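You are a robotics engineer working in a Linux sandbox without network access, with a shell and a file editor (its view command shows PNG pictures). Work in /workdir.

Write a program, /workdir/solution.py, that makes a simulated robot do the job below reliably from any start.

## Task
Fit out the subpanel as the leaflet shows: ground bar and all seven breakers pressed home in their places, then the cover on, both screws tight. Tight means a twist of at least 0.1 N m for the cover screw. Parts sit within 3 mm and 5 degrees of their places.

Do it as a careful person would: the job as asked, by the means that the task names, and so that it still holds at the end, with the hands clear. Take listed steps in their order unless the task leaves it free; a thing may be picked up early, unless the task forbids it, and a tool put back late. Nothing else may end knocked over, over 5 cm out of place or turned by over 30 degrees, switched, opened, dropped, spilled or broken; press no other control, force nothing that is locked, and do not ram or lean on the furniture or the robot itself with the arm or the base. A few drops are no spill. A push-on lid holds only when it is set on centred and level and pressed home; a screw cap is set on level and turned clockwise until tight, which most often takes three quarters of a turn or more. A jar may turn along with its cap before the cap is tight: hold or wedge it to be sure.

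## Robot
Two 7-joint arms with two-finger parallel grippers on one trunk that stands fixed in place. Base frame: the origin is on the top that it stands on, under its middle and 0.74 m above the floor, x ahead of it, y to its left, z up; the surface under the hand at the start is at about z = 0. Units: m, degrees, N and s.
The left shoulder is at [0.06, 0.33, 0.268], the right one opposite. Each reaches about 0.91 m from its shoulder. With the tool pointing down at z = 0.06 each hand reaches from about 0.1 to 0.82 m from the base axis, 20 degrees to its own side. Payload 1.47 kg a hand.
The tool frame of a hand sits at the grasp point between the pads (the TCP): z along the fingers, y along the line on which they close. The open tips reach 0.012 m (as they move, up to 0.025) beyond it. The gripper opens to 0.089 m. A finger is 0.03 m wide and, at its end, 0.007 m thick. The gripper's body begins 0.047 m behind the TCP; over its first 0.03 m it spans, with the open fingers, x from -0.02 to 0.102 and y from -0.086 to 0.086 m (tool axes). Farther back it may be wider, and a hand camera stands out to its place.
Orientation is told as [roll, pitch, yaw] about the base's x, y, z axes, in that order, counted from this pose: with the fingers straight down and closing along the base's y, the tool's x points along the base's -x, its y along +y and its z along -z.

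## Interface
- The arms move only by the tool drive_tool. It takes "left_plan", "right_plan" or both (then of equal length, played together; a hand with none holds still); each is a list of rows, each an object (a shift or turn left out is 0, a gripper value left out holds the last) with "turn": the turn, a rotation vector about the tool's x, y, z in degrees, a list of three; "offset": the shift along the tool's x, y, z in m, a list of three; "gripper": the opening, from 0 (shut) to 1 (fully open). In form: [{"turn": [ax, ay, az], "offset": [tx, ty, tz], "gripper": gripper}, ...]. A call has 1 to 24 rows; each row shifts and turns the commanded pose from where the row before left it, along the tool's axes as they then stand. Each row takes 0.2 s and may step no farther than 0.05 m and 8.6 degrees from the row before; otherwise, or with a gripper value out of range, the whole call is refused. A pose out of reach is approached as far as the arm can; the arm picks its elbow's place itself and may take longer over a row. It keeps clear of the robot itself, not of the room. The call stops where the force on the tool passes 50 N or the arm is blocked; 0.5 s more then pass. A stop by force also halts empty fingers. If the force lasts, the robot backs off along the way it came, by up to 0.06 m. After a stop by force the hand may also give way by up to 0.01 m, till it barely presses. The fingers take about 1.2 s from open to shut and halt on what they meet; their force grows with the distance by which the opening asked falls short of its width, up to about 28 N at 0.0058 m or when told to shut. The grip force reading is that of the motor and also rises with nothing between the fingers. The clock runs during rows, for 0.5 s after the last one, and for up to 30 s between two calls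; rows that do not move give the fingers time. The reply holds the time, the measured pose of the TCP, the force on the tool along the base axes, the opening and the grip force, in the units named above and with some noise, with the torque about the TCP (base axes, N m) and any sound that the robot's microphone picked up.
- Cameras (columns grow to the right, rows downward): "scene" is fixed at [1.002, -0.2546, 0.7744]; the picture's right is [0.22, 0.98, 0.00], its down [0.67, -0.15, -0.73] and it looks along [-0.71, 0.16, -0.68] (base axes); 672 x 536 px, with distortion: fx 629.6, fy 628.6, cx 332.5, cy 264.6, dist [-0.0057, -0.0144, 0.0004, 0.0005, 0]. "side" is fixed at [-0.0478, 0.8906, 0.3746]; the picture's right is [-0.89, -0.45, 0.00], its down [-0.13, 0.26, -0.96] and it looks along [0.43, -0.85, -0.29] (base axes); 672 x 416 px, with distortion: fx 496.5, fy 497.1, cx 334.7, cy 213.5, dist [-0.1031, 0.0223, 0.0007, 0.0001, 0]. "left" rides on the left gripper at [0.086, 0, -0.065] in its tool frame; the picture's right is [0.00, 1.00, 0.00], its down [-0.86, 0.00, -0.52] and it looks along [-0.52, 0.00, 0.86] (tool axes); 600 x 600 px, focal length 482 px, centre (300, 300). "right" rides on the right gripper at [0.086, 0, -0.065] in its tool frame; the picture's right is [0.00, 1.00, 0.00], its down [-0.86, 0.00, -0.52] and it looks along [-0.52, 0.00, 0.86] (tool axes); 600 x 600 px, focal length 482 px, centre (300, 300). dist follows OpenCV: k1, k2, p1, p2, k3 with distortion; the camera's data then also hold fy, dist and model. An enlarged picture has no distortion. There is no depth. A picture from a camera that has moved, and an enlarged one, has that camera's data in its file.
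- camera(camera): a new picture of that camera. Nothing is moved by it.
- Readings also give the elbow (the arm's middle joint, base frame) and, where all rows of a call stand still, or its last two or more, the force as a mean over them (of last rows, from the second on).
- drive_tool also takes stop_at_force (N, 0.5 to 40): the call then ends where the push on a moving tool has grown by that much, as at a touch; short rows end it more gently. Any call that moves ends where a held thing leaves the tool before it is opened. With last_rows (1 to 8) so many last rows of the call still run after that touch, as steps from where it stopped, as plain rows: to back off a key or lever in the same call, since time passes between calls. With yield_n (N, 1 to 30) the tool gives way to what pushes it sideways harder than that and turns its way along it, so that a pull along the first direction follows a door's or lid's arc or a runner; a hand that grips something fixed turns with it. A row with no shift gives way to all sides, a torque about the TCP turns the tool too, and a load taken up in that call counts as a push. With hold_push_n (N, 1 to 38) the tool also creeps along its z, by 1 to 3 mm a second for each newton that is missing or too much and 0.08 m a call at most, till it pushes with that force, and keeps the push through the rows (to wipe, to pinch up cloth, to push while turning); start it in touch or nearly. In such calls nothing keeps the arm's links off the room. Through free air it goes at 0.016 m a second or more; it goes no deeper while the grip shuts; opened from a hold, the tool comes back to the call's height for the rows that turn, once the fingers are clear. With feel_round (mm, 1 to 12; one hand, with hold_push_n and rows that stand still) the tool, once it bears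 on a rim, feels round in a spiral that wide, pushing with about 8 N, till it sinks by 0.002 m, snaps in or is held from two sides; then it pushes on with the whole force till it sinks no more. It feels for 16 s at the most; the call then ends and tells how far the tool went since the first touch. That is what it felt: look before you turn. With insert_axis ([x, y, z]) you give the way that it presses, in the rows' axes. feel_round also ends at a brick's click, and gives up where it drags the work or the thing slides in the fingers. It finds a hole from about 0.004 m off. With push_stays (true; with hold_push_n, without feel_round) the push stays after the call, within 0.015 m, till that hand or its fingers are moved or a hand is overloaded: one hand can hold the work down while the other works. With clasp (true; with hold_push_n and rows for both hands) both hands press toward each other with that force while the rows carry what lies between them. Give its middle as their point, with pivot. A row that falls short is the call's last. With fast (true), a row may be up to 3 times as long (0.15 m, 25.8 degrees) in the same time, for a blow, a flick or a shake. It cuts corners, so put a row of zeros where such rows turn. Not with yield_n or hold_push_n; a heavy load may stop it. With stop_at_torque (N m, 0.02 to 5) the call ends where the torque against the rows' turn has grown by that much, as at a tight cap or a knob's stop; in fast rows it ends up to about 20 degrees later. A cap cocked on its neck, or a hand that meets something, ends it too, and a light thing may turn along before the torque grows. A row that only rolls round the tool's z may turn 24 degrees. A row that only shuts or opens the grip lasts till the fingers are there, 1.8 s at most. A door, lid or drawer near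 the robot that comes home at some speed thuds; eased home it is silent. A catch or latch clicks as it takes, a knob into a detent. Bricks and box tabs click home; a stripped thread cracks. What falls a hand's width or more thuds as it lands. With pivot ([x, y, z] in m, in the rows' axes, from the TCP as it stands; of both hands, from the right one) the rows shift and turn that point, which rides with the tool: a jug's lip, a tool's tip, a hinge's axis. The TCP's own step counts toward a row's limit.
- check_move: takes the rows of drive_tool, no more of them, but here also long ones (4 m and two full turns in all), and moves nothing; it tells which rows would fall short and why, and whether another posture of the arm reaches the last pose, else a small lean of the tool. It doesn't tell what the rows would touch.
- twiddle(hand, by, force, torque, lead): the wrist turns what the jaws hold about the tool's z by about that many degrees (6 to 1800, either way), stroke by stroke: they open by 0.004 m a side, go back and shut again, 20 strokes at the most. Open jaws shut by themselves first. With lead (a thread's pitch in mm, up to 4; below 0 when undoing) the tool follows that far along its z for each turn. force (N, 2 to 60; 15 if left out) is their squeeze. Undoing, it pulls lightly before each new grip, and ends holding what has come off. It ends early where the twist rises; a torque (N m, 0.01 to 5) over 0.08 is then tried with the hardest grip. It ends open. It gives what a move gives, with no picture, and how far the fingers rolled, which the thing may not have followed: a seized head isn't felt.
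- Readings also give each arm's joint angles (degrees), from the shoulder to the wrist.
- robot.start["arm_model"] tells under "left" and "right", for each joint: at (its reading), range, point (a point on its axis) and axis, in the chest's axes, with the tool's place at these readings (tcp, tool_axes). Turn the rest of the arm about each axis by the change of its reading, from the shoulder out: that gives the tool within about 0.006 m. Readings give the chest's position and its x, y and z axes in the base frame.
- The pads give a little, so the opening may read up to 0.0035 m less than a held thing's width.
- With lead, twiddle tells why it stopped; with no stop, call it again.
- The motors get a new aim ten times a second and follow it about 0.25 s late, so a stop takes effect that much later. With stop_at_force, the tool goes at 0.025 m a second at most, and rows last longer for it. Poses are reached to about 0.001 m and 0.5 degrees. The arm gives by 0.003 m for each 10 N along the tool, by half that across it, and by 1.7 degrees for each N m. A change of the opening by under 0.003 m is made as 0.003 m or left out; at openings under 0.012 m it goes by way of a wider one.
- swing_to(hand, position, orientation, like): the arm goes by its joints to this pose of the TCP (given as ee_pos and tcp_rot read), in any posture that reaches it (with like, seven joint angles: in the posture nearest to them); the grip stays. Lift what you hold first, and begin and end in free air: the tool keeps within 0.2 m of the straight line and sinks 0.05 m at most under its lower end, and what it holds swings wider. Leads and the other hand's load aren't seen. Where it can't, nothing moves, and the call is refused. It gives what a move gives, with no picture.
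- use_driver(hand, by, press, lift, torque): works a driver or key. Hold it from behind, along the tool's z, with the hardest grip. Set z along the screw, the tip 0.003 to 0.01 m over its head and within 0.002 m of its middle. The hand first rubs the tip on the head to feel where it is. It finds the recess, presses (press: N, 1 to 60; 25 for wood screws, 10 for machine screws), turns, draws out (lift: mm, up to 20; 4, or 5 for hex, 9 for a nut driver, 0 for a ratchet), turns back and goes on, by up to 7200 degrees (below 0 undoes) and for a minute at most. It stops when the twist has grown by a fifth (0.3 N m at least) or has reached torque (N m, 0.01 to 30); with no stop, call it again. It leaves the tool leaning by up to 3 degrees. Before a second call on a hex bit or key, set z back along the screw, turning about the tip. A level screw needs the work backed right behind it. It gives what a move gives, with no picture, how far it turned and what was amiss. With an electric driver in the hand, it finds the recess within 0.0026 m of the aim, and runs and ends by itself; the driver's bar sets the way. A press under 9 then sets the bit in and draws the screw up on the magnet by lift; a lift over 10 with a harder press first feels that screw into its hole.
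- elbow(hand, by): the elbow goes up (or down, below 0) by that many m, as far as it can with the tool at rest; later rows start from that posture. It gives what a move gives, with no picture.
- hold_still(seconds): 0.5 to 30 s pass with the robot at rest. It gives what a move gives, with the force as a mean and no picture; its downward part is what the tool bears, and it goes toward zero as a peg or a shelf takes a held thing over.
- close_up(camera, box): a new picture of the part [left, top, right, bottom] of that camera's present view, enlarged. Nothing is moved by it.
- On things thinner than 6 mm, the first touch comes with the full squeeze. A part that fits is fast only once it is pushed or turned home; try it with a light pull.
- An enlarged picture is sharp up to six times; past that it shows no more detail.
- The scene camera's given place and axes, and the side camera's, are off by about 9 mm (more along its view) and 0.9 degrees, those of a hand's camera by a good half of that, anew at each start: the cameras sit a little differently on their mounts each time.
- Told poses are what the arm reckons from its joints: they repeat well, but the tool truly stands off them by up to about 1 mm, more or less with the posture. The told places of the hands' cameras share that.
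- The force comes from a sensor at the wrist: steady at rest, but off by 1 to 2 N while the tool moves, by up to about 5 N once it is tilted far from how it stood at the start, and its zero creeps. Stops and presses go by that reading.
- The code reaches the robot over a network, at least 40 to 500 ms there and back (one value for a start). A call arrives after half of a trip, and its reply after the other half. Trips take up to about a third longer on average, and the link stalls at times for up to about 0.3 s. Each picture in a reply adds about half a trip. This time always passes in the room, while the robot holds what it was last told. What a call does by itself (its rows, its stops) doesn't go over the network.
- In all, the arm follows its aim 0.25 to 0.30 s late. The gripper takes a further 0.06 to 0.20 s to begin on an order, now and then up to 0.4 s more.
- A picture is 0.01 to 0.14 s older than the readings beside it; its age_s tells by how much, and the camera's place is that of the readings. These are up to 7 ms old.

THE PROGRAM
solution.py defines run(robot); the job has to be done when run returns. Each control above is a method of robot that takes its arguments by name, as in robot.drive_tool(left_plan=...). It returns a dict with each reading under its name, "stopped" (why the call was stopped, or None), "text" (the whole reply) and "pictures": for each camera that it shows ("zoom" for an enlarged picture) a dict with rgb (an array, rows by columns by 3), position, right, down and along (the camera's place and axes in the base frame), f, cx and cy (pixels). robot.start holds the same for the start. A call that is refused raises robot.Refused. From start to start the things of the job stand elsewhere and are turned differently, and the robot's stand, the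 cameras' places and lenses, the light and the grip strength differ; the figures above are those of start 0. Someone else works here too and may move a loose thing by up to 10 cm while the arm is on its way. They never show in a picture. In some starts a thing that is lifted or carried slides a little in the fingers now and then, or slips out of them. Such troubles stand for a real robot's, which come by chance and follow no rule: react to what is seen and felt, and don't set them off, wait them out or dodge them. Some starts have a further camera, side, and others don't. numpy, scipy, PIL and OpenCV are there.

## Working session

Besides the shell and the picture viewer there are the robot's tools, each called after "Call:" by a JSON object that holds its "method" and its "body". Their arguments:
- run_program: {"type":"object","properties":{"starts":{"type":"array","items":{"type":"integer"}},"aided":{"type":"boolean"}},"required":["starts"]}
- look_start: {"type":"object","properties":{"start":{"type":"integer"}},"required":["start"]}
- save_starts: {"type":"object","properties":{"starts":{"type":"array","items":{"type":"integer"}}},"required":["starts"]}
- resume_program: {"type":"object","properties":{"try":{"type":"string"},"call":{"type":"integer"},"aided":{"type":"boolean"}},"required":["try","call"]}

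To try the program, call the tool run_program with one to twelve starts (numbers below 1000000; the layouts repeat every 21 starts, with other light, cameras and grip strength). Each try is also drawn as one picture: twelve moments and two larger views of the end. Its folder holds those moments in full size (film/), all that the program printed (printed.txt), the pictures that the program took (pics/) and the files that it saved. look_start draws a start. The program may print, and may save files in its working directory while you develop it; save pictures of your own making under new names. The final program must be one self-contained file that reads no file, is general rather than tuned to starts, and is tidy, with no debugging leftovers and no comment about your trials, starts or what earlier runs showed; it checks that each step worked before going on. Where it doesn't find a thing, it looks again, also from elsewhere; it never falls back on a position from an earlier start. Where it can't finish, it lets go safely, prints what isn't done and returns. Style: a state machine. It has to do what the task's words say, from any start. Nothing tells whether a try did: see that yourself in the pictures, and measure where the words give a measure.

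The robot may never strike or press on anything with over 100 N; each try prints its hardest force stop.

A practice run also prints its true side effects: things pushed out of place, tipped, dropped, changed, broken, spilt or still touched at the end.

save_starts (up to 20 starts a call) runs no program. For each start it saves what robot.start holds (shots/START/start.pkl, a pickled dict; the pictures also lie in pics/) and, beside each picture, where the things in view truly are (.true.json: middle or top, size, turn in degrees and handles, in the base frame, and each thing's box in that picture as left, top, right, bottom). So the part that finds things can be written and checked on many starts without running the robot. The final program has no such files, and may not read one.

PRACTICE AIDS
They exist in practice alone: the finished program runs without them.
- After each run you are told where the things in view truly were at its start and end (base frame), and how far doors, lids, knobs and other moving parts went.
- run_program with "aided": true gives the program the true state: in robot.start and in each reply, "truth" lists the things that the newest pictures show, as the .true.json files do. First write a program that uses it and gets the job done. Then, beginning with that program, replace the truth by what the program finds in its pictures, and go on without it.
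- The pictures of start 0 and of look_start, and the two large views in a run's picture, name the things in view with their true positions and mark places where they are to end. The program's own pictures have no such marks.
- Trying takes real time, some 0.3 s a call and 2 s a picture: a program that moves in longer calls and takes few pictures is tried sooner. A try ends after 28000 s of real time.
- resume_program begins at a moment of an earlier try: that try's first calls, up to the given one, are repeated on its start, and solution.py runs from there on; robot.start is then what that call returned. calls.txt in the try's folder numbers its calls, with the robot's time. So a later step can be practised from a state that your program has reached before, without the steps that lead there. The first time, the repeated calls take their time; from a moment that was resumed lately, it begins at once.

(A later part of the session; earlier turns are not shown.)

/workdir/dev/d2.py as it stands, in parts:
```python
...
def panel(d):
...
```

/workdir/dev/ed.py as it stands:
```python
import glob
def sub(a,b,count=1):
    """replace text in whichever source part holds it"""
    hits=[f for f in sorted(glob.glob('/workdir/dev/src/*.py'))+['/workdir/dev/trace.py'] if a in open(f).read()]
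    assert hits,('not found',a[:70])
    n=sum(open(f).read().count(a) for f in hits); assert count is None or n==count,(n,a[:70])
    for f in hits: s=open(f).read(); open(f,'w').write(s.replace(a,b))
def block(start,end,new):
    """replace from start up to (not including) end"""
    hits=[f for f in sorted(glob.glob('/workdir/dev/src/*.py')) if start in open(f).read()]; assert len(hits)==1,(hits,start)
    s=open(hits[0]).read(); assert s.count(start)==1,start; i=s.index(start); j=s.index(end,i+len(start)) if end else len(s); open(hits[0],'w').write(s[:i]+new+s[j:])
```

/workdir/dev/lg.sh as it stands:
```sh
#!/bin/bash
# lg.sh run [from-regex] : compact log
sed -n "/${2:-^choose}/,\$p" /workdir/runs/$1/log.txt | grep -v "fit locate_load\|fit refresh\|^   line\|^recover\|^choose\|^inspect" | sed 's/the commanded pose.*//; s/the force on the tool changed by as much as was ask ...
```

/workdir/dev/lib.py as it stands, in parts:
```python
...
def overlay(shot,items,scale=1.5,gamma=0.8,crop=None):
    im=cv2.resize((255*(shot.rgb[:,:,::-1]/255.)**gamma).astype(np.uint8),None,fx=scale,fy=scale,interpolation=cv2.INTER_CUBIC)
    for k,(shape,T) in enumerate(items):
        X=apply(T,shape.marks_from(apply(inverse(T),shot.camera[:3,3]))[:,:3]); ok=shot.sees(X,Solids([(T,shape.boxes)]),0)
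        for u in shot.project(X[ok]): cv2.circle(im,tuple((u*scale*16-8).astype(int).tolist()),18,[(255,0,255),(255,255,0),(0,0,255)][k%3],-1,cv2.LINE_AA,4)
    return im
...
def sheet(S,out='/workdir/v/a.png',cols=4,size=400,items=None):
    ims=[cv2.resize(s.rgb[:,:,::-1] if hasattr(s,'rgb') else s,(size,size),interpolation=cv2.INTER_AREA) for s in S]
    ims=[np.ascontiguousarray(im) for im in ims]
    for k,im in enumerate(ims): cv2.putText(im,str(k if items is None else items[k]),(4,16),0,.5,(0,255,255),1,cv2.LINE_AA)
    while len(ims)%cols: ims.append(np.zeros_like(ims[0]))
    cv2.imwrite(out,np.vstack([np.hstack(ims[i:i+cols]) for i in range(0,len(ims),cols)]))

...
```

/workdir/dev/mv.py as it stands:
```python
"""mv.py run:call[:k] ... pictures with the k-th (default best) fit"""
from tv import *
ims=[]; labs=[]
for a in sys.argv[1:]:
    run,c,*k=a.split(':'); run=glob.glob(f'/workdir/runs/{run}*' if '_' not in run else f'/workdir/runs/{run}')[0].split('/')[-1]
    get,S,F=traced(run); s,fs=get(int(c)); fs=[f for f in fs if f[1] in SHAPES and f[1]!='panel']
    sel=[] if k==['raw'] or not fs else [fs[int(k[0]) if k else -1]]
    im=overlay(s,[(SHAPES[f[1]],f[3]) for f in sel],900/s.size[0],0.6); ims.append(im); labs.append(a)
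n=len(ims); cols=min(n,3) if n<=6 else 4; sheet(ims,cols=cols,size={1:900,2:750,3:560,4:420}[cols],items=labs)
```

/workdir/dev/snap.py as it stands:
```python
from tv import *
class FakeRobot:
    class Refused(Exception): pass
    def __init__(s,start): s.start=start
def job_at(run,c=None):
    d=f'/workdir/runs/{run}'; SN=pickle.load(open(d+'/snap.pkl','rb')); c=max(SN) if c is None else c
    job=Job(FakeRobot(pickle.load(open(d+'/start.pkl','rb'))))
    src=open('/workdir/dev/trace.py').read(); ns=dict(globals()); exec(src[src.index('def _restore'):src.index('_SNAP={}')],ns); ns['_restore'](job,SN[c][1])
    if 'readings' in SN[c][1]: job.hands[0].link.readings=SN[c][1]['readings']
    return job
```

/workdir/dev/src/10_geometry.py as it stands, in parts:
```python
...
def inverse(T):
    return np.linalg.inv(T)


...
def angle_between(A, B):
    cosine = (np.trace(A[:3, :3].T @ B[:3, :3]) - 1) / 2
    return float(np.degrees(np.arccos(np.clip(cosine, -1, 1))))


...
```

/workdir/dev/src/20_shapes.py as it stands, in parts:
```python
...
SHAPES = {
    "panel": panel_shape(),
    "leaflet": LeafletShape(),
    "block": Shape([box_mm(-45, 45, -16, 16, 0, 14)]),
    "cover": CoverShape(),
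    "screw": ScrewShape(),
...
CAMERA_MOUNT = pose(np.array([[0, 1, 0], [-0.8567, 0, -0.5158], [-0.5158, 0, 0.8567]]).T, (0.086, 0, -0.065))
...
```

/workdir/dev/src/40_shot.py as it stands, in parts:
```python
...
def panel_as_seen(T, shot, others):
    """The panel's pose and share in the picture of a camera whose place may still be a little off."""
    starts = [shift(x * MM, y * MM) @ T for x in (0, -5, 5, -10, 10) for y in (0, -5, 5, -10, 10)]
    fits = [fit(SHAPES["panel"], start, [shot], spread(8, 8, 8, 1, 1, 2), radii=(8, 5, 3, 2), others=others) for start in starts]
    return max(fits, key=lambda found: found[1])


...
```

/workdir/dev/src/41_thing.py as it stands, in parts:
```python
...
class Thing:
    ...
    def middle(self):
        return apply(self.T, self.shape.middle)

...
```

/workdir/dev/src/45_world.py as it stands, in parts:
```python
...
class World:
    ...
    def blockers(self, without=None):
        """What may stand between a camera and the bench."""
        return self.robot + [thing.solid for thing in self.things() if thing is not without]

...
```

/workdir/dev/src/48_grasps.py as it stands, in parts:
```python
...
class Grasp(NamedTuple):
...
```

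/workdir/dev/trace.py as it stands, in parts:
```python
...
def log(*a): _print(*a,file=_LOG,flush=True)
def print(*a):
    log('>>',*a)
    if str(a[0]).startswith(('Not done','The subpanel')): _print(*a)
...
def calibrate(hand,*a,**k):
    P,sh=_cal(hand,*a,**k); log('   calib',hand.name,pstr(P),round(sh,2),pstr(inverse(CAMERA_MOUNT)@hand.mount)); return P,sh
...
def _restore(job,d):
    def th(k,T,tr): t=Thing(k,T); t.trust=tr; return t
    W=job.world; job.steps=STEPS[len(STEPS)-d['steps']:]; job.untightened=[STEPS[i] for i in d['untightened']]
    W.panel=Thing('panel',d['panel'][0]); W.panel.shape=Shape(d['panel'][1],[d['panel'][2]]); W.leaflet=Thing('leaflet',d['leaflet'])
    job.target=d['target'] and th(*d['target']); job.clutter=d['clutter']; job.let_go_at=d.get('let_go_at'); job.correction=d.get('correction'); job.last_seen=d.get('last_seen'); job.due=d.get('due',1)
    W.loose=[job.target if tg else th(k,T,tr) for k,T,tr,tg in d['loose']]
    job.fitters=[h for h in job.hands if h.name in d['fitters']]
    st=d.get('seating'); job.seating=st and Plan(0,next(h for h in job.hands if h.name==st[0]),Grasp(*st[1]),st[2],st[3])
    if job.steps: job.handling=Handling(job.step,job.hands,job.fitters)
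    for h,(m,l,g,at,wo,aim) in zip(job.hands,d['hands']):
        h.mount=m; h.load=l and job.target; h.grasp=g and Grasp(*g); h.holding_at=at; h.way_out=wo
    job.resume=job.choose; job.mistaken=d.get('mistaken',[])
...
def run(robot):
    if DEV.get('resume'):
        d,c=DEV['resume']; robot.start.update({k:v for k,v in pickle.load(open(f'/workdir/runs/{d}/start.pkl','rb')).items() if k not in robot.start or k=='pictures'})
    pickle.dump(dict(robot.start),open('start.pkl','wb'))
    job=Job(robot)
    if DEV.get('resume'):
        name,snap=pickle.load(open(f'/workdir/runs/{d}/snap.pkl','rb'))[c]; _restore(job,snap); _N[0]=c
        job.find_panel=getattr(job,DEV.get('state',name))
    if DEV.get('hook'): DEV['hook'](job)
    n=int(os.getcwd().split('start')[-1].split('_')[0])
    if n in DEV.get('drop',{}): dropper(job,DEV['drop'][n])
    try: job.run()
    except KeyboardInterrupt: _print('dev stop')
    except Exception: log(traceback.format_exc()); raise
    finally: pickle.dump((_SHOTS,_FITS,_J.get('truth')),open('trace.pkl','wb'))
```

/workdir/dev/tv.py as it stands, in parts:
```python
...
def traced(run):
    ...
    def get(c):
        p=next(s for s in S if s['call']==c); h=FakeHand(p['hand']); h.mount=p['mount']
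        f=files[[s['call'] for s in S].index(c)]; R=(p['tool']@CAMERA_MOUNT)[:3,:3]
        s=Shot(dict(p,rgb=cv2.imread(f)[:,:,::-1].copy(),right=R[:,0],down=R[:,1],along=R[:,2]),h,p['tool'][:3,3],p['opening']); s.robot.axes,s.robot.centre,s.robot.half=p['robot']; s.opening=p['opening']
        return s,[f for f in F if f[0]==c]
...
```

Call:
{"method": "run_program", "body": {"starts": [21,22,23,25,31,32,29,38]}}

```text
start 21: the program ran to its end; ended at 169 s after 96 calls; force stops 0; side effects: none; picture: runs/027_start21/film.png
truly, at the start (base frame, m): steel cover middle [0.38, -0.362, 0.011], turned -92.0 degrees; red double breaker middle [0.446, 0.112, 0.027], turned -174.0 degrees; yellow breaker middle [0.346, 0.17, 0.013], turned -94.0 degrees; yellow breaker middle [0.121, 0.165, 0.013], turned 101.0 degrees; blue breaker middle [0.097, -0.103, 0.013], turned 48.0 degrees; green breaker middle [0.222, 0.183, 0.013], turned -159.0 degrees; yellow breaker middle [0.221, 0.288, 0.035], turned -74.0 degrees; blue breaker middle [0.213, 0.381, 0.013], turned -139.0 degrees; ground bar middle [0.342, 0.304, 0.006], turned 69.0 degrees; cover screw middle [0.475, 0.036, 0.004], turned -5.0 degrees; cover screw middle [0.261, 0.107, 0.004], turned 39.0 degrees; subpanel leaflet middle [0.6, -0.035, 0.133], turned -91.0 degrees; subpanel screwdriver middle [0.215, -0.126, 0.015], turned -76.0 degrees; screw block middle [0.208, 0.068, 0.007], turned -90.0 degrees
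truly, at the end (base frame, m): steel cover middle [0.38, -0.362, 0.011], turned -92.0 degrees; red double breaker middle [0.446, 0.112, 0.027], turned -174.0 degrees; yellow breaker middle [0.346, 0.17, 0.013], turned -94.0 degrees; yellow breaker middle [0.121, 0.165, 0.013], turned 101.0 degrees; blue breaker middle [0.097, -0.103, 0.013], turned 48.0 degrees; green breaker middle [0.222, 0.183, 0.013], turned -159.0 degrees; yellow breaker middle [0.221, 0.288, 0.035], turned -74.0 degrees; blue breaker middle [0.213, 0.381, 0.013], turned -139.0 degrees; ground bar middle [0.342, 0.304, 0.006], turned 69.0 degrees; cover screw middle [0.475, 0.036, 0.004], turned -5.0 degrees; cover screw middle [0.261, 0.107, 0.004], turned 39.0 degrees; subpanel leaflet middle [0.6, -0.035, 0.133], turned -91.0 degrees; subpanel screwdriver middle [0.215, -0.126, 0.015], turned -76.0 degrees; screw block middle [0.208, 0.068, 0.007], turned -90.0 degrees; blue handwheel middle [0.45, -0.537, 0.01], turned -90.0 degrees; rubber mallet middle [0.81, -0.52, 0.169], turned 90.0 degrees
dev stop

start 22: the program crashed; ended at 177 s after 99 calls; force stops 0; side effects: none; picture: runs/027_start22/film.png
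truly, at the start (base frame, m): steel cover middle [0.327, -0.083, 0.011], turned -168.0 degrees; red double breaker middle [0.472, 0.193, 0.027], turned 97.0 degrees; yellow breaker middle [0.126, 0.643, 0.013], turned -57.0 degrees; yellow breaker middle [0.401, 0.602, 0.013], turned 123.0 degrees; blue breaker middle [0.374, 0.462, 0.013], turned -82.0 degrees; green breaker middle [0.47, 0.35, 0.013], turned -154.0 degrees; yellow breaker middle [0.602, 0.555, 0.013], turned 141.0 degrees; blue breaker middle [0.277, 0.532, 0.013], turned -73.0 degrees; ground bar middle [0.473, 0.524, 0.008], turned -78.0 degrees; cover screw middle [0.288, 0.419, 0.004], turned -39.0 degrees; cover screw middle [0.304, 0.057, 0.004], turned 167.0 degrees; subpanel leaflet middle [0.624, 0.24, 0.133], turned -90.0 degrees; blue handwheel middle [0.45, -0.237, 0.01], turned -90.0 degrees; rubber mallet middle [0.81, -0.22, 0.169], turned 90.0 degrees; red handwheel middle [0.38, -0.237, 0.01], turned -90.0 degrees; subpanel screwdriver middle [0.206, 0.143, 0.015], turned -60.0 degrees
truly, at the end (base frame, m): steel cover middle [0.327, -0.083, 0.011], turned -168.0 degrees; red double breaker middle [0.472, 0.193, 0.027], turned 97.0 degrees; yellow breaker middle [0.126, 0.643, 0.013], turned -57.0 degrees; yellow breaker middle [0.401, 0.602, 0.013], turned 123.0 degrees; blue breaker middle [0.374, 0.462, 0.013], turned -82.0 degrees; green breaker middle [0.47, 0.35, 0.013], turned -154.0 degrees; yellow breaker middle [0.602, 0.555, 0.013], turned 141.0 degrees; blue breaker middle [0.277, 0.532, 0.013], turned -73.0 degrees; ground bar middle [0.283, 0.24, 0.038], turned -90.0 degrees; cover screw middle [0.288, 0.419, 0.004], turned -39.0 degrees; cover screw middle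 [0.304, 0.057, 0.004], turned 167.0 degrees; subpanel screwdriver middle [0.206, 0.143, 0.015], turned -60.0 degrees; screw block middle [0.208, 0.368, 0.007], turned -90.0 degrees; subpanel leaflet middle [0.624, 0.24, 0.133], turned -90.0 degrees
Traceback (most recent call last):
  File "solution.py", line 2800, in run
    try: job.run()
         ~~~~~~~^^
  File "solution.py", line 2163, in run
    state = state()
  File "solution.py", line 2753, in g
    _SNAP[_N[0]]=(name,_snapshot(self)); pickle.dump(_SNAP,open('snap.pkl','wb')); pickle.dump((_SHOTS,_FITS,_J.get('truth')),open('trace.pkl','wb'))
                       ~~~~~~~~~^^^^^^
  File "solution.py", line 2733, in _snapshot
    loose=[(t.kind,t.T,t.trust,t is job.target) for t in job.world.loose],fitters=[h.name for h in job.fitters],seating=job.seating and (job.seating.hand.name,tuple(job.seating.grasp),job.seating.posture,job.seating.seat),let_go_at=job.let_go_at,correction=job.correction,last_seen=job.last_seen,due=job.due-job.link.snaps,
                                                                                                                                                               ~~~~~^^^^^^^^^^^^^^^^^^^
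TypeError: 'NoneType' object is not iterable

start 23: the program ran to its end; ended at 206 s after 91 calls; force stops 0; side effects: none; picture: runs/027_start23/film.png
truly, at the start (base frame, m): steel cover middle [0.366, 0.033, 0.011], turned -176.0 degrees; red double breaker middle [0.461, 0.496, 0.027], turned -4.0 degrees; yellow breaker middle [0.32, 0.616, 0.013], turned -105.0 degrees; yellow breaker middle [0.47, 0.61, 0.013], turned 109.0 degrees; blue breaker middle [0.341, 0.735, 0.013], turned -165.0 degrees; green breaker middle [0.601, 0.626, 0.013], turned -147.0 degrees; yellow breaker middle [0.181, 0.699, 0.013], turned 102.0 degrees; blue breaker middle [0.025, 0.502, 0.013], turned 138.0 degrees; ground bar middle [0.459, 0.736, 0.006], turned -64.0 degrees; cover screw middle [0.527, 0.673, 0.004], turned 19.0 degrees; cover screw middle [0.138, 0.437, 0.004], turned 122.0 degrees; blue handwheel middle [0.45, -0.137, 0.01], turned -90.0 degrees; red handwheel middle [0.38, -0.137, 0.01], turned -90.0 degrees; rubber mallet middle [0.81, -0.12, 0.169], turned 90.0 degrees; blue handwheel middle [0.31, -0.137, 0.01], turned -90.0 degrees; bonnet nut middle [0.45, -0.207, 0.008], turned -90.0 degrees
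truly, at the end (base frame, m): steel cover middle [0.366, 0.033, 0.011], turned -176.0 degrees; red double breaker middle [0.461, 0.496, 0.027], turned -4.0 degrees; yellow breaker middle [0.32, 0.616, 0.013], turned -105.0 degrees; yellow breaker middle [0.47, 0.61, 0.013], turned 109.0 degrees; blue breaker middle [0.341, 0.735, 0.013], turned -165.0 degrees; green breaker middle [0.601, 0.626, 0.013], turned -146.0 degrees; yellow breaker middle [0.181, 0.699, 0.013], turned 102.0 degrees; blue breaker middle [0.025, 0.502, 0.013], turned 138.0 degrees; ground bar middle [0.513, 0.637, 0.006], turned -45.0 degrees; cover screw middle [0.558, 0.675, 0.004], turned -54.0 degrees; cover screw middle [0.138, 0.437, 0.004], turned 122.0 degrees; subpanel leaflet middle [0.624, 0.34, 0.133], turned -90.0 degrees; water manifold middle [0.331, -0.54, 0.039], turned -90.0 degrees; screw block middle [0.208, 0.468, 0.007], turned -90.0 degrees; manifold leaflet middle [0.614, -0.54, 0.133], turned -90.0 degrees; valve cartridge middle [0.315, -0.282, 0.028], turned -90.0 degrees
dev stop

start 25: the program crashed; ended at 193 s after 102 calls; force stops 0; side effects: none; picture: runs/027_start25/film.png
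truly, at the start (base frame, m): steel cover middle [0.319, 0.102, 0.011], turned -5.0 degrees; red double breaker middle [0.24, 0.816, 0.027], turned -3.0 degrees; yellow breaker middle [0.073, 0.653, 0.013], turned 24.0 degrees; yellow breaker middle [0.357, 0.824, 0.013], turned -28.0 degrees; blue breaker middle [0.109, 0.82, 0.013], turned -48.0 degrees; green breaker middle [0.479, 0.477, 0.013], turned 45.0 degrees; yellow breaker middle [0.231, 0.7, 0.013], turned 39.0 degrees; blue breaker middle [0.342, 0.657, 0.035], turned 100.0 degrees; ground bar middle [0.527, 0.742, 0.006], turned 61.0 degrees; cover screw middle [0.417, 0.723, 0.004], turned 139.0 degrees; cover screw middle [0.474, 0.602, 0.004], turned 1.0 degrees; red handwheel middle [0.38, -0.037, 0.01], turned -90.0 degrees; blue handwheel middle [0.45, -0.037, 0.01], turned -90.0 degrees; blue handwheel middle [0.31, -0.037, 0.01], turned -90.0 degrees; bonnet nut middle [0.38, -0.107, 0.008], turned -90.0 degrees; bonnet nut middle [0.45, -0.107, 0.008], turned -90.0 degrees
truly, at the end (base frame, m): steel cover middle [0.319, 0.102, 0.011], turned -5.0 degrees; red double breaker middle [0.24, 0.816, 0.027], turned -3.0 degrees; yellow breaker middle [0.073, 0.653, 0.013], turned 24.0 degrees; yellow breaker middle [0.357, 0.824, 0.013], turned -28.0 degrees; blue breaker middle [0.109, 0.82, 0.013], turned -48.0 degrees; green breaker middle [0.479, 0.477, 0.013], turned 45.0 degrees; yellow breaker middle [0.231, 0.7, 0.013], turned 39.0 degrees; blue breaker middle [0.342, 0.657, 0.035], turned 100.0 degrees; ground bar middle [0.283, 0.44, 0.038], turned 90.0 degrees; cover screw middle [0.417, 0.723, 0.004], turned 139.0 degrees; cover screw middle [0.474, 0.602, 0.004], turned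 1.0 degrees; subpanel screwdriver middle [0.171, 0.348, 0.015], turned -99.0 degrees; screw block middle [0.208, 0.568, 0.007], turned -90.0 degrees; blue handwheel middle [0.45, -0.037, 0.01], turned -90.0 degrees; red handwheel middle [0.38, -0.037, 0.01], turned -90.0 degrees; blue handwheel middle [0.31, -0.037, 0.01], turned -90.0 degrees
Traceback (most recent call last):
  File "solution.py", line 2800, in run
    try: job.run()
         ~~~~~~~^^
  File "solution.py", line 2163, in run
    state = state()
  File "solution.py", line 2753, in g
    _SNAP[_N[0]]=(name,_snapshot(self)); pickle.dump(_SNAP,open('snap.pkl','wb')); pickle.dump((_SHOTS,_FITS,_J.get('truth')),open('trace.pkl','wb'))
                       ~~~~~~~~~^^^^^^
  File "solution.py", line 2733, in _snapshot
    loose=[(t.kind,t.T,t.trust,t is job.target) for t in job.world.loose],fitters=[h.name for h in job.fitters],seating=job.seating and (job.seating.hand.name,tuple(job.seating.grasp),job.seating.posture,job.seating.seat),let_go_at=job.let_go_at,correction=job.correction,last_seen=job.last_seen,due=job.due-job.link.snaps,
                                                                                                                                                               ~~~~~^^^^^^^^^^^^^^^^^^^
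TypeError: 'NoneType' object is not iterable

start 31: the program crashed; ended at 324 s after 154 calls; force stops 0; side effects: none; picture: runs/027_start31/film.png
truly, at the start (base frame, m): steel cover middle [0.38, -0.3, 0.011], turned -172.0 degrees; red double breaker middle [0.588, 0.343, 0.027], turned 63.0 degrees; yellow breaker middle [0.13, 0.036, 0.013], turned -89.0 degrees; yellow breaker middle [0.213, 0.372, 0.013], turned -147.0 degrees; blue breaker middle [0.446, 0.347, 0.013], turned -97.0 degrees; green breaker middle [0.092, 0.193, 0.013], turned 71.0 degrees; yellow breaker middle [0.221, 0.26, 0.013], turned 22.0 degrees; blue breaker middle [0.357, 0.464, 0.013], turned 1.0 degrees; ground bar middle [0.315, 0.326, 0.006], turned 79.0 degrees; cover screw middle [0.136, 0.108, 0.004], turned -101.0 degrees; cover screw middle [0.368, 0.362, 0.004], turned 119.0 degrees; subpanel leaflet middle [0.615, 0.049, 0.133], turned -91.0 degrees; subpanel screwdriver middle [0.22, -0.046, 0.015], turned -88.0 degrees
truly, at the end (base frame, m): steel cover middle [0.38, -0.3, 0.011], turned -172.0 degrees; red double breaker middle [0.588, 0.343, 0.027], turned 63.0 degrees; yellow breaker middle [0.13, 0.036, 0.013], turned -89.0 degrees; yellow breaker middle [0.213, 0.372, 0.013], turned -147.0 degrees; blue breaker middle [0.446, 0.347, 0.013], turned -97.0 degrees; green breaker middle [0.092, 0.193, 0.013], turned 71.0 degrees; yellow breaker middle [0.221, 0.26, 0.013], turned 22.0 degrees; blue breaker middle [0.357, 0.464, 0.013], turned 1.0 degrees; ground bar middle [0.283, 0.04, 0.038], turned 90.0 degrees; cover screw middle [0.136, 0.108, 0.004], turned -101.0 degrees; cover screw middle [0.368, 0.362, 0.004],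 turned 119.0 degrees; subpanel screwdriver middle [0.22, -0.046, 0.015], turned -88.0 degrees; screw block middle [0.208, 0.168, 0.007], turned -90.0 degrees; subpanel leaflet middle [0.615, 0.049, 0.133], turned -91.0 degrees; red handwheel middle [0.38, -0.437, 0.01], turned -90.0 degrees; blue handwheel middle [0.45, -0.437, 0.01], turned -90.0 degrees
Traceback (most recent call last):
  File "solution.py", line 2800, in run
    try: job.run()
         ~~~~~~~^^
  File "solution.py", line 2163, in run
    state = state()
  File "solution.py", line 2753, in g
    _SNAP[_N[0]]=(name,_snapshot(self)); pickle.dump(_SNAP,open('snap.pkl','wb')); pickle.dump((_SHOTS,_FITS,_J.get('truth')),open('trace.pkl','wb'))
                       ~~~~~~~~~^^^^^^
  File "solution.py", line 2733, in _snapshot
    loose=[(t.kind,t.T,t.trust,t is job.target) for t in job.world.loose],fitters=[h.name for h in job.fitters],seating=job.seating and (job.seating.hand.name,tuple(job.seating.grasp),job.seating.posture,job.seating.seat),let_go_at=job.let_go_at,correction=job.correction,last_seen=job.last_seen,due=job.due-job.link.snaps,
                                                                                                                                                               ~~~~~^^^^^^^^^^^^^^^^^^^
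TypeError: 'NoneType' object is not iterable

start 32: the program crashed; ended at 191 s after 100 calls; force stops 0; side effects: none; picture: runs/027_start32/film.png
truly, at the start (base frame, m): steel cover middle [0.283, -0.366, 0.011], turned 176.0 degrees; red double breaker middle [0.448, 0.312, 0.027], turned -65.0 degrees; yellow breaker middle [0.033, 0.148, 0.013], turned -82.0 degrees; yellow breaker middle [0.204, 0.269, 0.013], turned -89.0 degrees; blue breaker middle [0.128, -0.065, 0.013], turned 145.0 degrees; green breaker middle [0.235, 0.376, 0.013], turned 137.0 degrees; yellow breaker middle [0.644, 0.282, 0.013], turned 96.0 degrees; blue breaker middle [0.367, 0.154, 0.013], turned 50.0 degrees; ground bar middle [0.532, 0.199, 0.006], turned 9.0 degrees; cover screw middle [0.477, 0.04, 0.004], turned -94.0 degrees; cover screw middle [0.128, 0.165, 0.004], turned 0.0 degrees; subpanel leaflet middle [0.62, -0.061, 0.133], turned -89.0 degrees; subpanel screwdriver middle [0.223, -0.119, 0.015], turned -89.0 degrees; screw block middle [0.208, 0.068, 0.007], turned -90.0 degrees
truly, at the end (base frame, m): steel cover middle [0.283, -0.366, 0.011], turned 176.0 degrees; red double breaker middle [0.448, 0.312, 0.027], turned -65.0 degrees; yellow breaker middle [0.033, 0.148, 0.013], turned -82.0 degrees; yellow breaker middle [0.204, 0.269, 0.013], turned -89.0 degrees; blue breaker middle [0.128, -0.065, 0.013], turned 145.0 degrees; green breaker middle [0.235, 0.376, 0.013], turned 137.0 degrees; yellow breaker middle [0.644, 0.282, 0.013], turned 96.0 degrees; blue breaker middle [0.367, 0.154, 0.013], turned 50.0 degrees; ground bar middle [0.283, -0.06, 0.038], turned 90.0 degrees; cover screw middle [0.477, 0.04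, 0.004], turned -94.0 degrees; cover screw middle [0.128, 0.165, 0.004], turned 0.0 degrees; subpanel screwdriver middle [0.223, -0.119, 0.015], turned -89.0 degrees; screw block middle [0.208, 0.068, 0.007], turned -90.0 degrees; subpanel leaflet middle [0.62, -0.061, 0.133], turned -89.0 degrees; blue handwheel middle [0.31, -0.537, 0.01], turned -90.0 degrees; red handwheel middle [0.24, -0.537, 0.01], turned -90.0 degrees
Traceback (most recent call last):
  File "solution.py", line 2800, in run
    try: job.run()
         ~~~~~~~^^
  File "solution.py", line 2163, in run
    state = state()
  File "solution.py", line 2753, in g
    _SNAP[_N[0]]=(name,_snapshot(self)); pickle.dump(_SNAP,open('snap.pkl','wb')); pickle.dump((_SHOTS,_FITS,_J.get('truth')),open('trace.pkl','wb'))
                       ~~~~~~~~~^^^^^^
  File "solution.py", line 2733, in _snapshot
    loose=[(t.kind,t.T,t.trust,t is job.target) for t in job.world.loose],fitters=[h.name for h in job.fitters],seating=job.seating and (job.seating.hand.name,tuple(job.seating.grasp),job.seating.posture,job.seating.seat),let_go_at=job.let_go_at,correction=job.correction,last_seen=job.last_seen,due=job.due-job.link.snaps,
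                                                                                                                                                               ~~~~~^^^^^^^^^^^^^^^^^^^
TypeError: 'NoneType' object is not iterable

start 29: the program crashed; ended at 194 s after 95 calls; force stops 0; side effects: none; picture: runs/027_start29/film.png
truly, at the start (base frame, m): steel cover middle [0.324, 0.008, 0.011], turned -180.0 degrees; red double breaker middle [0.376, 0.705, 0.027], turned -103.0 degrees; yellow breaker middle [0.283, 0.569, 0.013], turned 175.0 degrees; yellow breaker middle [0.492, 0.715, 0.013], turned -174.0 degrees; blue breaker middle [0.261, 0.76, 0.013], turned -131.0 degrees; green breaker middle [0.068, 0.498, 0.013], turned 55.0 degrees; yellow breaker middle [0.442, 0.591, 0.013], turned -1.0 degrees; blue breaker middle [0.236, 0.664, 0.013], turned 3.0 degrees; ground bar middle [0.452, 0.434, 0.006], turned 79.0 degrees; cover screw middle [0.13, 0.625, 0.004], turned -97.0 degrees; cover screw middle [0.398, 0.524, 0.004], turned 123.0 degrees; subpanel leaflet middle [0.585, 0.267, 0.133], turned -89.0 degrees; red handwheel middle [0.38, -0.137, 0.01], turned -90.0 degrees; blue handwheel middle [0.45, -0.137, 0.01], turned -90.0 degrees; blue handwheel middle [0.31, -0.137, 0.01], turned -90.0 degrees; red handwheel middle [0.24, -0.137, 0.01], turned -90.0 degrees
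truly, at the end (base frame, m): steel cover middle [0.324, 0.008, 0.011], turned -180.0 degrees; red double breaker middle [0.376, 0.705, 0.027], turned -103.0 degrees; yellow breaker middle [0.283, 0.569, 0.013], turned 175.0 degrees; yellow breaker middle [0.492, 0.715, 0.013], turned -174.0 degrees; blue breaker middle [0.261, 0.76, 0.013], turned -131.0 degrees; green breaker middle [0.068, 0.498, 0.013], turned 55.0 degrees; yellow breaker middle [0.442, 0.591, 0.013], turned -1.0 degrees; blue breaker middle [0.236, 0.664, 0.013], turned 3.0 degrees; ground bar middle [0.283, 0.34, 0.038], turned 90.0 degrees; cover screw middle [0.13, 0.625, 0.004], turned -97.0 degrees; cover screw middle [0.398, 0.524, 0.004], turned 123.0 degrees; subpanel screwdriver middle [0.174, 0.249, 0.015], turned -94.0 degrees; screw block middle [0.208, 0.468, 0.007], turned -90.0 degrees; blue handwheel middle [0.31, -0.137, 0.01], turned -90.0 degrees; red handwheel middle [0.38, -0.137, 0.01], turned -90.0 degrees; red handwheel middle [0.24, -0.137, 0.01], turned -90.0 degrees
Traceback (most recent call last):
  File "solution.py", line 2800, in run
    try: job.run()
         ~~~~~~~^^
  File "solution.py", line 2163, in run
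    state = state()
  File "solution.py", line 2753, in g
    _SNAP[_N[0]]=(name,_snapshot(self)); pickle.dump(_SNAP,open('snap.pkl','wb')); pickle.dump((_SHOTS,_FITS,_J.get('truth')),open('trace.pkl','wb'))
                       ~~~~~~~~~^^^^^^
  File "solution.py", line 2733, in _snapshot
    loose=[(t.kind,t.T,t.trust,t is job.target) for t in job.world.loose],fitters=[h.name for h in job.fitters],seating=job.seating and (job.seating.hand.name,tuple(job.seating.grasp),job.seating.posture,job.seating.seat),let_go_at=job.let_go_at,correction=job.correction,last_seen=job.last_seen,due=job.due-job.link.snaps,
                                                                                                                                                               ~~~~~^^^^^^^^^^^^^^^^^^^
TypeError: 'NoneType' object is not iterable

start 38: the program crashed; ended at 298 s after 162 calls; force stops 0; side effects: none; picture: runs/027_start38/film.png
truly, at the start (base frame, m): steel cover middle [0.339, 0.119, 0.011], turned 171.0 degrees; red double breaker middle [0.509, 0.697, 0.027], turned -174.0 degrees; yellow breaker middle [0.132, 0.768, 0.013], turned -12.0 degrees; yellow breaker middle [0.367, 0.792, 0.013], turned 59.0 degrees; blue breaker middle [0.339, 0.673, 0.013], turned 168.0 degrees; green breaker middle [0.247, 0.83, 0.013], turned 32.0 degrees; yellow breaker middle [0.233, 0.686, 0.013], turned 38.0 degrees; blue breaker middle [0.446, 0.602, 0.013], turned -80.0 degrees; ground bar middle [0.545, 0.824, 0.006], turned 116.0 degrees; cover screw middle [0.236, 0.611, 0.004], turned 115.0 degrees; cover screw middle [0.062, 0.636, 0.004], turned 104.0 degrees; blue handwheel middle [0.45, -0.037, 0.01], turned -90.0 degrees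; red handwheel middle [0.38, -0.037, 0.01], turned -90.0 degrees; bonnet nut middle [0.45, -0.107, 0.008], turned -90.0 degrees; bonnet nut middle [0.38, -0.107, 0.008], turned -90.0 degrees; blue handwheel middle [0.31, -0.037, 0.01], turned -90.0 degrees
truly, at the end (base frame, m): steel cover middle [0.339, 0.119, 0.011], turned 171.0 degrees; red double breaker middle [0.509, 0.697, 0.027], turned -174.0 degrees; yellow breaker middle [0.132, 0.768, 0.013], turned -12.0 degrees; yellow breaker middle [0.367, 0.792, 0.013], turned 59.0 degrees; blue breaker middle [0.339, 0.673, 0.013], turned 168.0 degrees; green breaker middle [0.247, 0.83, 0.013], turned 32.0 degrees; yellow breaker middle [0.233, 0.686, 0.013], turned 38.0 degrees; blue breaker middle [0.446, 0.602, 0.013], turned -80.0 degrees; ground bar middle [0.283, 0.44, 0.038], turned -90.0 degrees; cover screw middle [0.236, 0.611, 0.004], turned 115.0 degrees; cover screw middle [0.062, 0.636, 0.004], turned 104.0 degrees; subpanel screwdriver middle [0.147, 0.451, 0.015], turned -92.0 degrees; screw block middle [0.208, 0.568, 0.007], turned -90.0 degrees; red handwheel middle [0.38, -0.037, 0.01], turned -90.0 degrees; blue handwheel middle [0.31, -0.037, 0.01], turned -90.0 degrees; blue handwheel middle [0.45, -0.037, 0.01], turned -90.0 degrees
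Traceback (most recent call last):
  File "solution.py", line 2800, in run
    try: job.run()
         ~~~~~~~^^
  File "solution.py", line 2163, in run
    state = state()
  File "solution.py", line 2753, in g
    _SNAP[_N[0]]=(name,_snapshot(self)); pickle.dump(_SNAP,open('snap.pkl','wb')); pickle.dump((_SHOTS,_FITS,_J.get('truth')),open('trace.pkl','wb'))
                       ~~~~~~~~~^^^^^^
  File "solution.py", line 2733, in _snapshot
    loose=[(t.kind,t.T,t.trust,t is job.target) for t in job.world.loose],fitters=[h.name for h in job.fitters],seating=job.seating and (job.seating.hand.name,tuple(job.seating.grasp),job.seating.posture,job.seating.seat),let_go_at=job.let_go_at,correction=job.correction,last_seen=job.last_seen,due=job.due-job.link.snaps,
                                                                                                                                                               ~~~~~^^^^^^^^^^^^^^^^^^^
TypeError: 'NoneType' object is not iterable
```

```bash
cd /workdir/dev; python - <<'E'
from ed import *
sub("tuple(job.seating.grasp),job.seating.posture","job.seating.grasp and tuple(job.seating.grasp),job.seating.posture")
sub("Grasp(*st[1]),st[2]","st[1] and Grasp(*st[1]),st[2]")
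sub("except Exception: log(traceback.format_exc()); raise","except Exception: log(traceback.format_exc()); _print('CRASH')")
E
./lg.sh 027_start21 | head -50; echo; ./lg.sh 027_start23 | head -50
```

```text
   fit confirm bar pic33 share 0.85 d[-0.2 -0.8 -0. ] a0.0
   fit confirm bar pic33 share 0.38 d[ 0.5  1.7 -0. ] a0.1
   fit confirm bar pic33 share 0.85 d[-0.2 -0.8 -0. ] a0.0
   fit confirm bar pic33 share 0.50 d[ 0.5  1.7 -0. ] a0.1
pick call 33 t 82
   fit pick bar pic36 share 0.83 d[-0.4 -0.4 -0. ] a0.0
   feel left left [-0.2 -0.1 -0. ] a0.1 F[ 0.1 -0.3  0.2]
   close_on left bar 16.0/16.0 at [459.8 736.1  26.9] lean 0 G [20.8 -0.   8. ] r[-90.   0.  90.] F[ 0.4 -0.1  0.2]
regrip call 40 t 94
   locate_load left by left d[ 0.3 -0.1  1. ] a0.3 trust 1.0
   [43] swing_to left {} ['stopped (left hand): the held thing left the tool; 
>> Setback: the left arm was stopped on its way: stopped (left hand): the held thing left the tool; 
search call 43 t 99
   fit polish bar pic45 share 1.00 d[-0.7 -0.9 -0.5] a17.7
   polish bar pics[45, 47, 49] ok [0.14, 0.89, 2.88] at [514.  639.    5.6] tilt 69
   fit find bar pic45 share 0.99 d[-0.1 -0.3 -0. ] a0.0
   fit find bar pic45 share 0.28 d[-0.1 -1.6 -0. ] a0.8
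   fit find bar pic45 share 0.99 d[-0.1 -0.3 -0. ] a0.0
   fit find bar pic45 share 0.37 d[-0.2 -1.6 -0. ] a0.8
examine call 49 t 106
   fit polish bar pic51 share 0.99 d[0.3 0.3 0.1] a6.3
   polish bar pics[51, 53, 55] ok [0.31, 0.88, 2.61] at [512.7 637.6   5. ] tilt 85
   fit find bar pic51 share 0.98 d[ 0.  0. -0.] a0.1
   fit find bar pic51 share 0.32 d[1.4 0.2 0. ] a0.2
   fit find bar pic51 share 0.98 d[ 0.  0. -0.] a0.1
   fit find bar pic51 share 0.25 d[1.4 0.2 0. ] a0.2
   fit confirm yellow pic56 share 0.98 d[-1.3 -0.6 -0. ] a0.2
pick call 56 t 122
>> Setback: there is no way to pick up the ground bar.
examine call 56 t 122
   fit polish bar pic58 share 0.99 d[ 0.9  1.  -1.6] a18.2
   polish bar pics[58, 60, 62] ok [0.18, 0.86, 2.82] at [512.  636.4   6.4] tilt 69
   fit find bar pic58 share 0.80 d[ 0.4  0.4 -0. ] a0.0
   fit find bar pic58 share 0.47 d[ 0.4 -0.1 -0. ] a0.1
   fit find bar pic58 share 0.80 d[ 0.4  0.4 -0. ] a0.0
   fit find bar pic58 share 0.36 d[ 0.4 -0.1 -0. ] a0.0
   fit confirm yellow pic63 share 0.93 d[ 0.7 -0.3  0. ] a0.0
   fit confirm green pic63 share 0.95 d[ 0.1 -0.8 -0. ] a0.0
pick call 63 t 137
>> Setback: there is no way to pick up the ground bar.
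examine call 63 t 137
   fit polish bar pic65 share 0.99 d[-0.1 -0.1 -0.3] a0.6
   polish bar pics[65, 67, 69] ok [0.36, 0.88, 2.63] at [513.  637.9   5.2] tilt 91
   fit find bar pic65 share 0.94 d[ 0.1  0.3 -0. ] a0.1
   fit find bar pic65 share 0.31 d[1.2 0.1 0. ] a0.0
   fit find bar pic65 share 0.94 d[ 0.1  0.3 -0. ] a0.1
   fit find bar pic65 share 0.39 d[1.1 0.  0. ] a0.3
   fit confirm yellow pic70 share 0.99 d[-0.9  0.3 -0. ] a0.0
pick call 70 t 152
>> Setback: there is no way to pick up the ground bar.
```

```bash
cd /workdir/dev; grep -v "^   line" ../runs/027_start21/log.txt | head -40 | cut -c1-170; python - <<'E'
from snap import *
job=job_at('027_start23'); th=job.target; print(th.middle,Rotation.from_matrix(th.T[:3,:3]).as_euler('xyz',degrees=True),len(job.clutter),[(t.kind,t.middle.round(3)) for t in job.world.loose if np.linalg.norm(t.middle-th.middle)<.15])
E
python mv.py 027_start23:70:raw 027_start23:65
```

```text
find_panel call 0 t 0 cpu 1
survey call 6 t 8 cpu 3
calibrate call 24 t 44 cpu 7
   calib left [345.7 -59.4  -0. ] r[ 0.  -0.   0.1] 0.64 [ 5.9  3.9 15.3] r[0.3 1.  0.4]
>> Setback: the left camera could not be set by the panel.
recover call 36 t 65 cpu 11
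calibrate call 36 t 65 cpu 11
   calib left [345.6 -59.4  -0.4] r[ 0.  -0.   0.2] 0.66 [ 5.7  4.3 15.6] r[0.4 1.1 0.3]
>> Setback: the left camera could not be set by the panel.
recover call 46 t 83 cpu 13
calibrate call 46 t 83 cpu 13
   calib left [345.7 -59.5  -0. ] r[-0.  -0.   0.2] 0.62 [ 5.7  4.2 15.5] r[0.4 1.  0.3]
>> Setback: the left camera could not be set by the panel.
recover call 56 t 100 cpu 16
calibrate call 56 t 100 cpu 16
   calib left [345.6 -59.4  -0.3] r[-0.  -0.   0.1] 0.65 [ 6.   4.3 15.6] r[0.4 1.  0.5]
>> Setback: the left camera could not be set by the panel.
recover call 66 t 116 cpu 19
calibrate call 66 t 116 cpu 19
   calib left [345.4 -59.6  -0.3] r[-0. -0.  0.] 0.58 [ 5.9  4.3 15.4] r[0.4 1.  0.5]
>> Setback: the left camera could not be set by the panel.
recover call 76 t 134 cpu 22
calibrate call 76 t 134 cpu 22
   calib left [345.7 -59.3  -0.3] r[ 0.  -0.   0.1] 0.55 [ 6.3  4.4 15.3] r[0.4 0.9 0.4]
>> Setback: the left camera could not be set by the panel.
recover call 86 t 151 cpu 25
calibrate call 86 t 151 cpu 25
   calib left [345.7 -59.2  -0.2] r[ 0.  -0.   0.2] 0.64 [ 5.9  4.2 15.5] r[0.3 1.  0.3]
>> Setback: the left camera could not be set by the panel.
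recover call 96 t 169 cpu 28
[0.51 0.64 0.01] [-114.99  -90.    -20.13] 6 [('yellow', array([0.47, 0.61, 0.01])), ('green', array([0.6 , 0.63, 0.01])), ('screw', array([0.53, 0.68, 0.  ])), ('bar', array([0.51, 0.64, 0.01]))]
```

View /workdir/v/a.png

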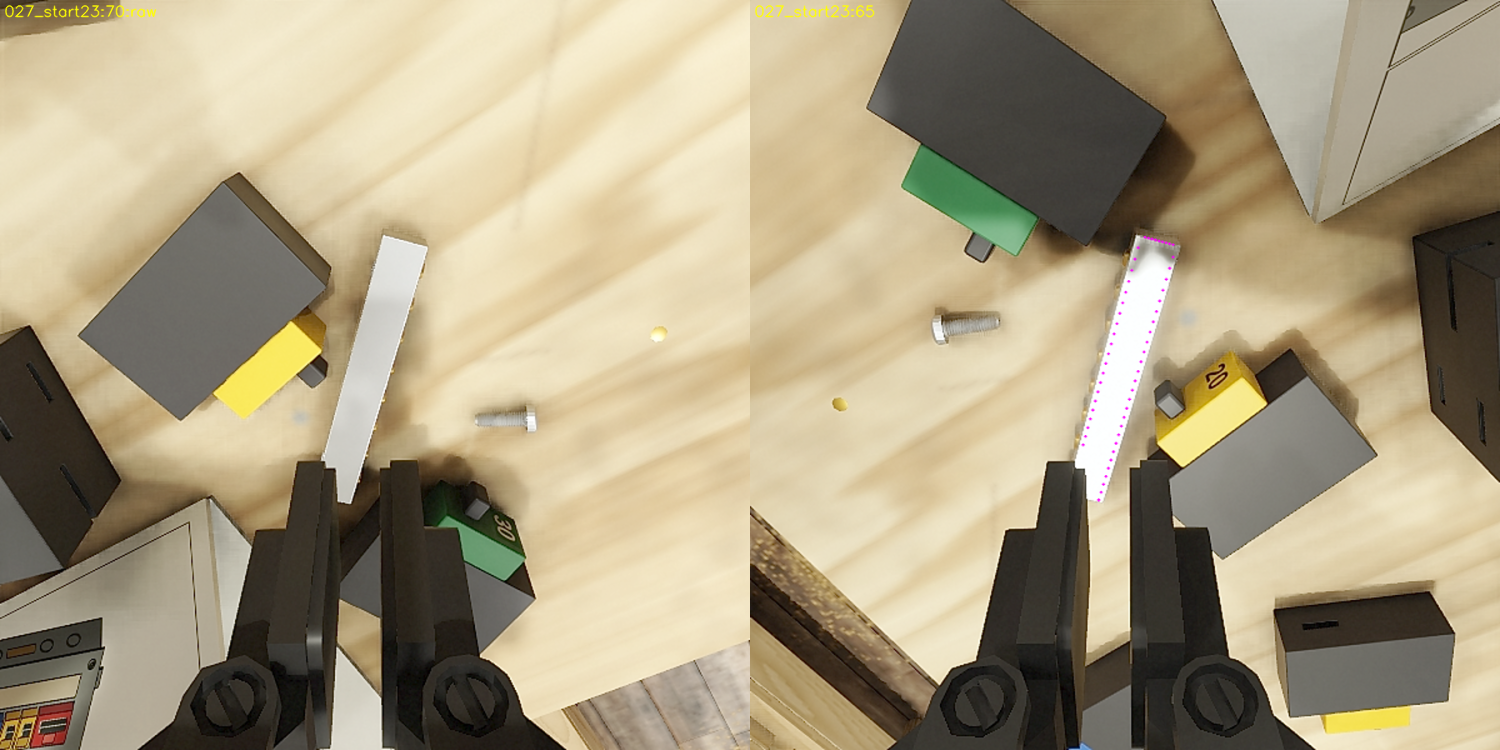

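```bash
cd /workdir/dev; cat > c1.py <<'E'
from snap import *
run='027_start21'; job=job_at(run,24); get,S,F=traced(run); W=job.world
cs=[s['call'] for s in S if 24<s['call']<=36]; shots=[get(c)[0] for c in cs]; h=shots[0].hand; h.mount=CAMERA_MOUNT.copy()
for s in shots: s.hand=h
print(W.panel.T[:3,3],shots[0].focal,cs); oth=W.blockers(without=W.panel); ims=[]
for s in shots:
    T,sh=panel_as_seen(W.panel.T,s,oth); print(round(sh,2),(T-W.panel.T)[:3,3]*1000,angle_between(T,W.panel.T)); ims.append(overlay(s,[(SHAPES['panel'],T)],1.5,.6))
for it in range(3):
    P,sh=calibrate(h,W.panel.T,shots,oth); print(sh,P[:3,3],(inverse(CAMERA_MOUNT)@h.mount)[:3,3]*1000,[round(panel_as_seen(P,s,oth)[1],2) for s in shots])
sheet(ims,cols=3,size=600,items=cs)
E
python c1.py
```

```text
[ 0.35 -0.06  0.  ] 482.3 [28, 30, 32, 34, 36]
0.99 [11.35  1.63 15.52] 1.2613515807067432
0.76 [10.25  4.36 11.4 ] 1.0340903113939275
0.95 [12.79  2.96 12.26] 0.7862094515205769
0.53 [10.32 -9.29 -0.95] 1.1847048398325744
0.57 [ 0.91  4.12 -1.39] 0.5104315689488249
0.6423499031633312 [ 0.35 -0.06 -0.  ] [ 5.86  3.89 15.28] [0.99, 0.99, 0.96, 0.98, 0.94]
0.9636127355425601 [ 0.35 -0.06 -0.  ] [ 5.72  4.25 15.36] [0.99, 0.99, 0.96, 0.98, 0.95]
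0.9636127355425601 [ 0.35 -0.06 -0.  ] [ 5.71  4.25 15.36] [0.99, 0.99, 0.96, 0.98, 0.94]
```

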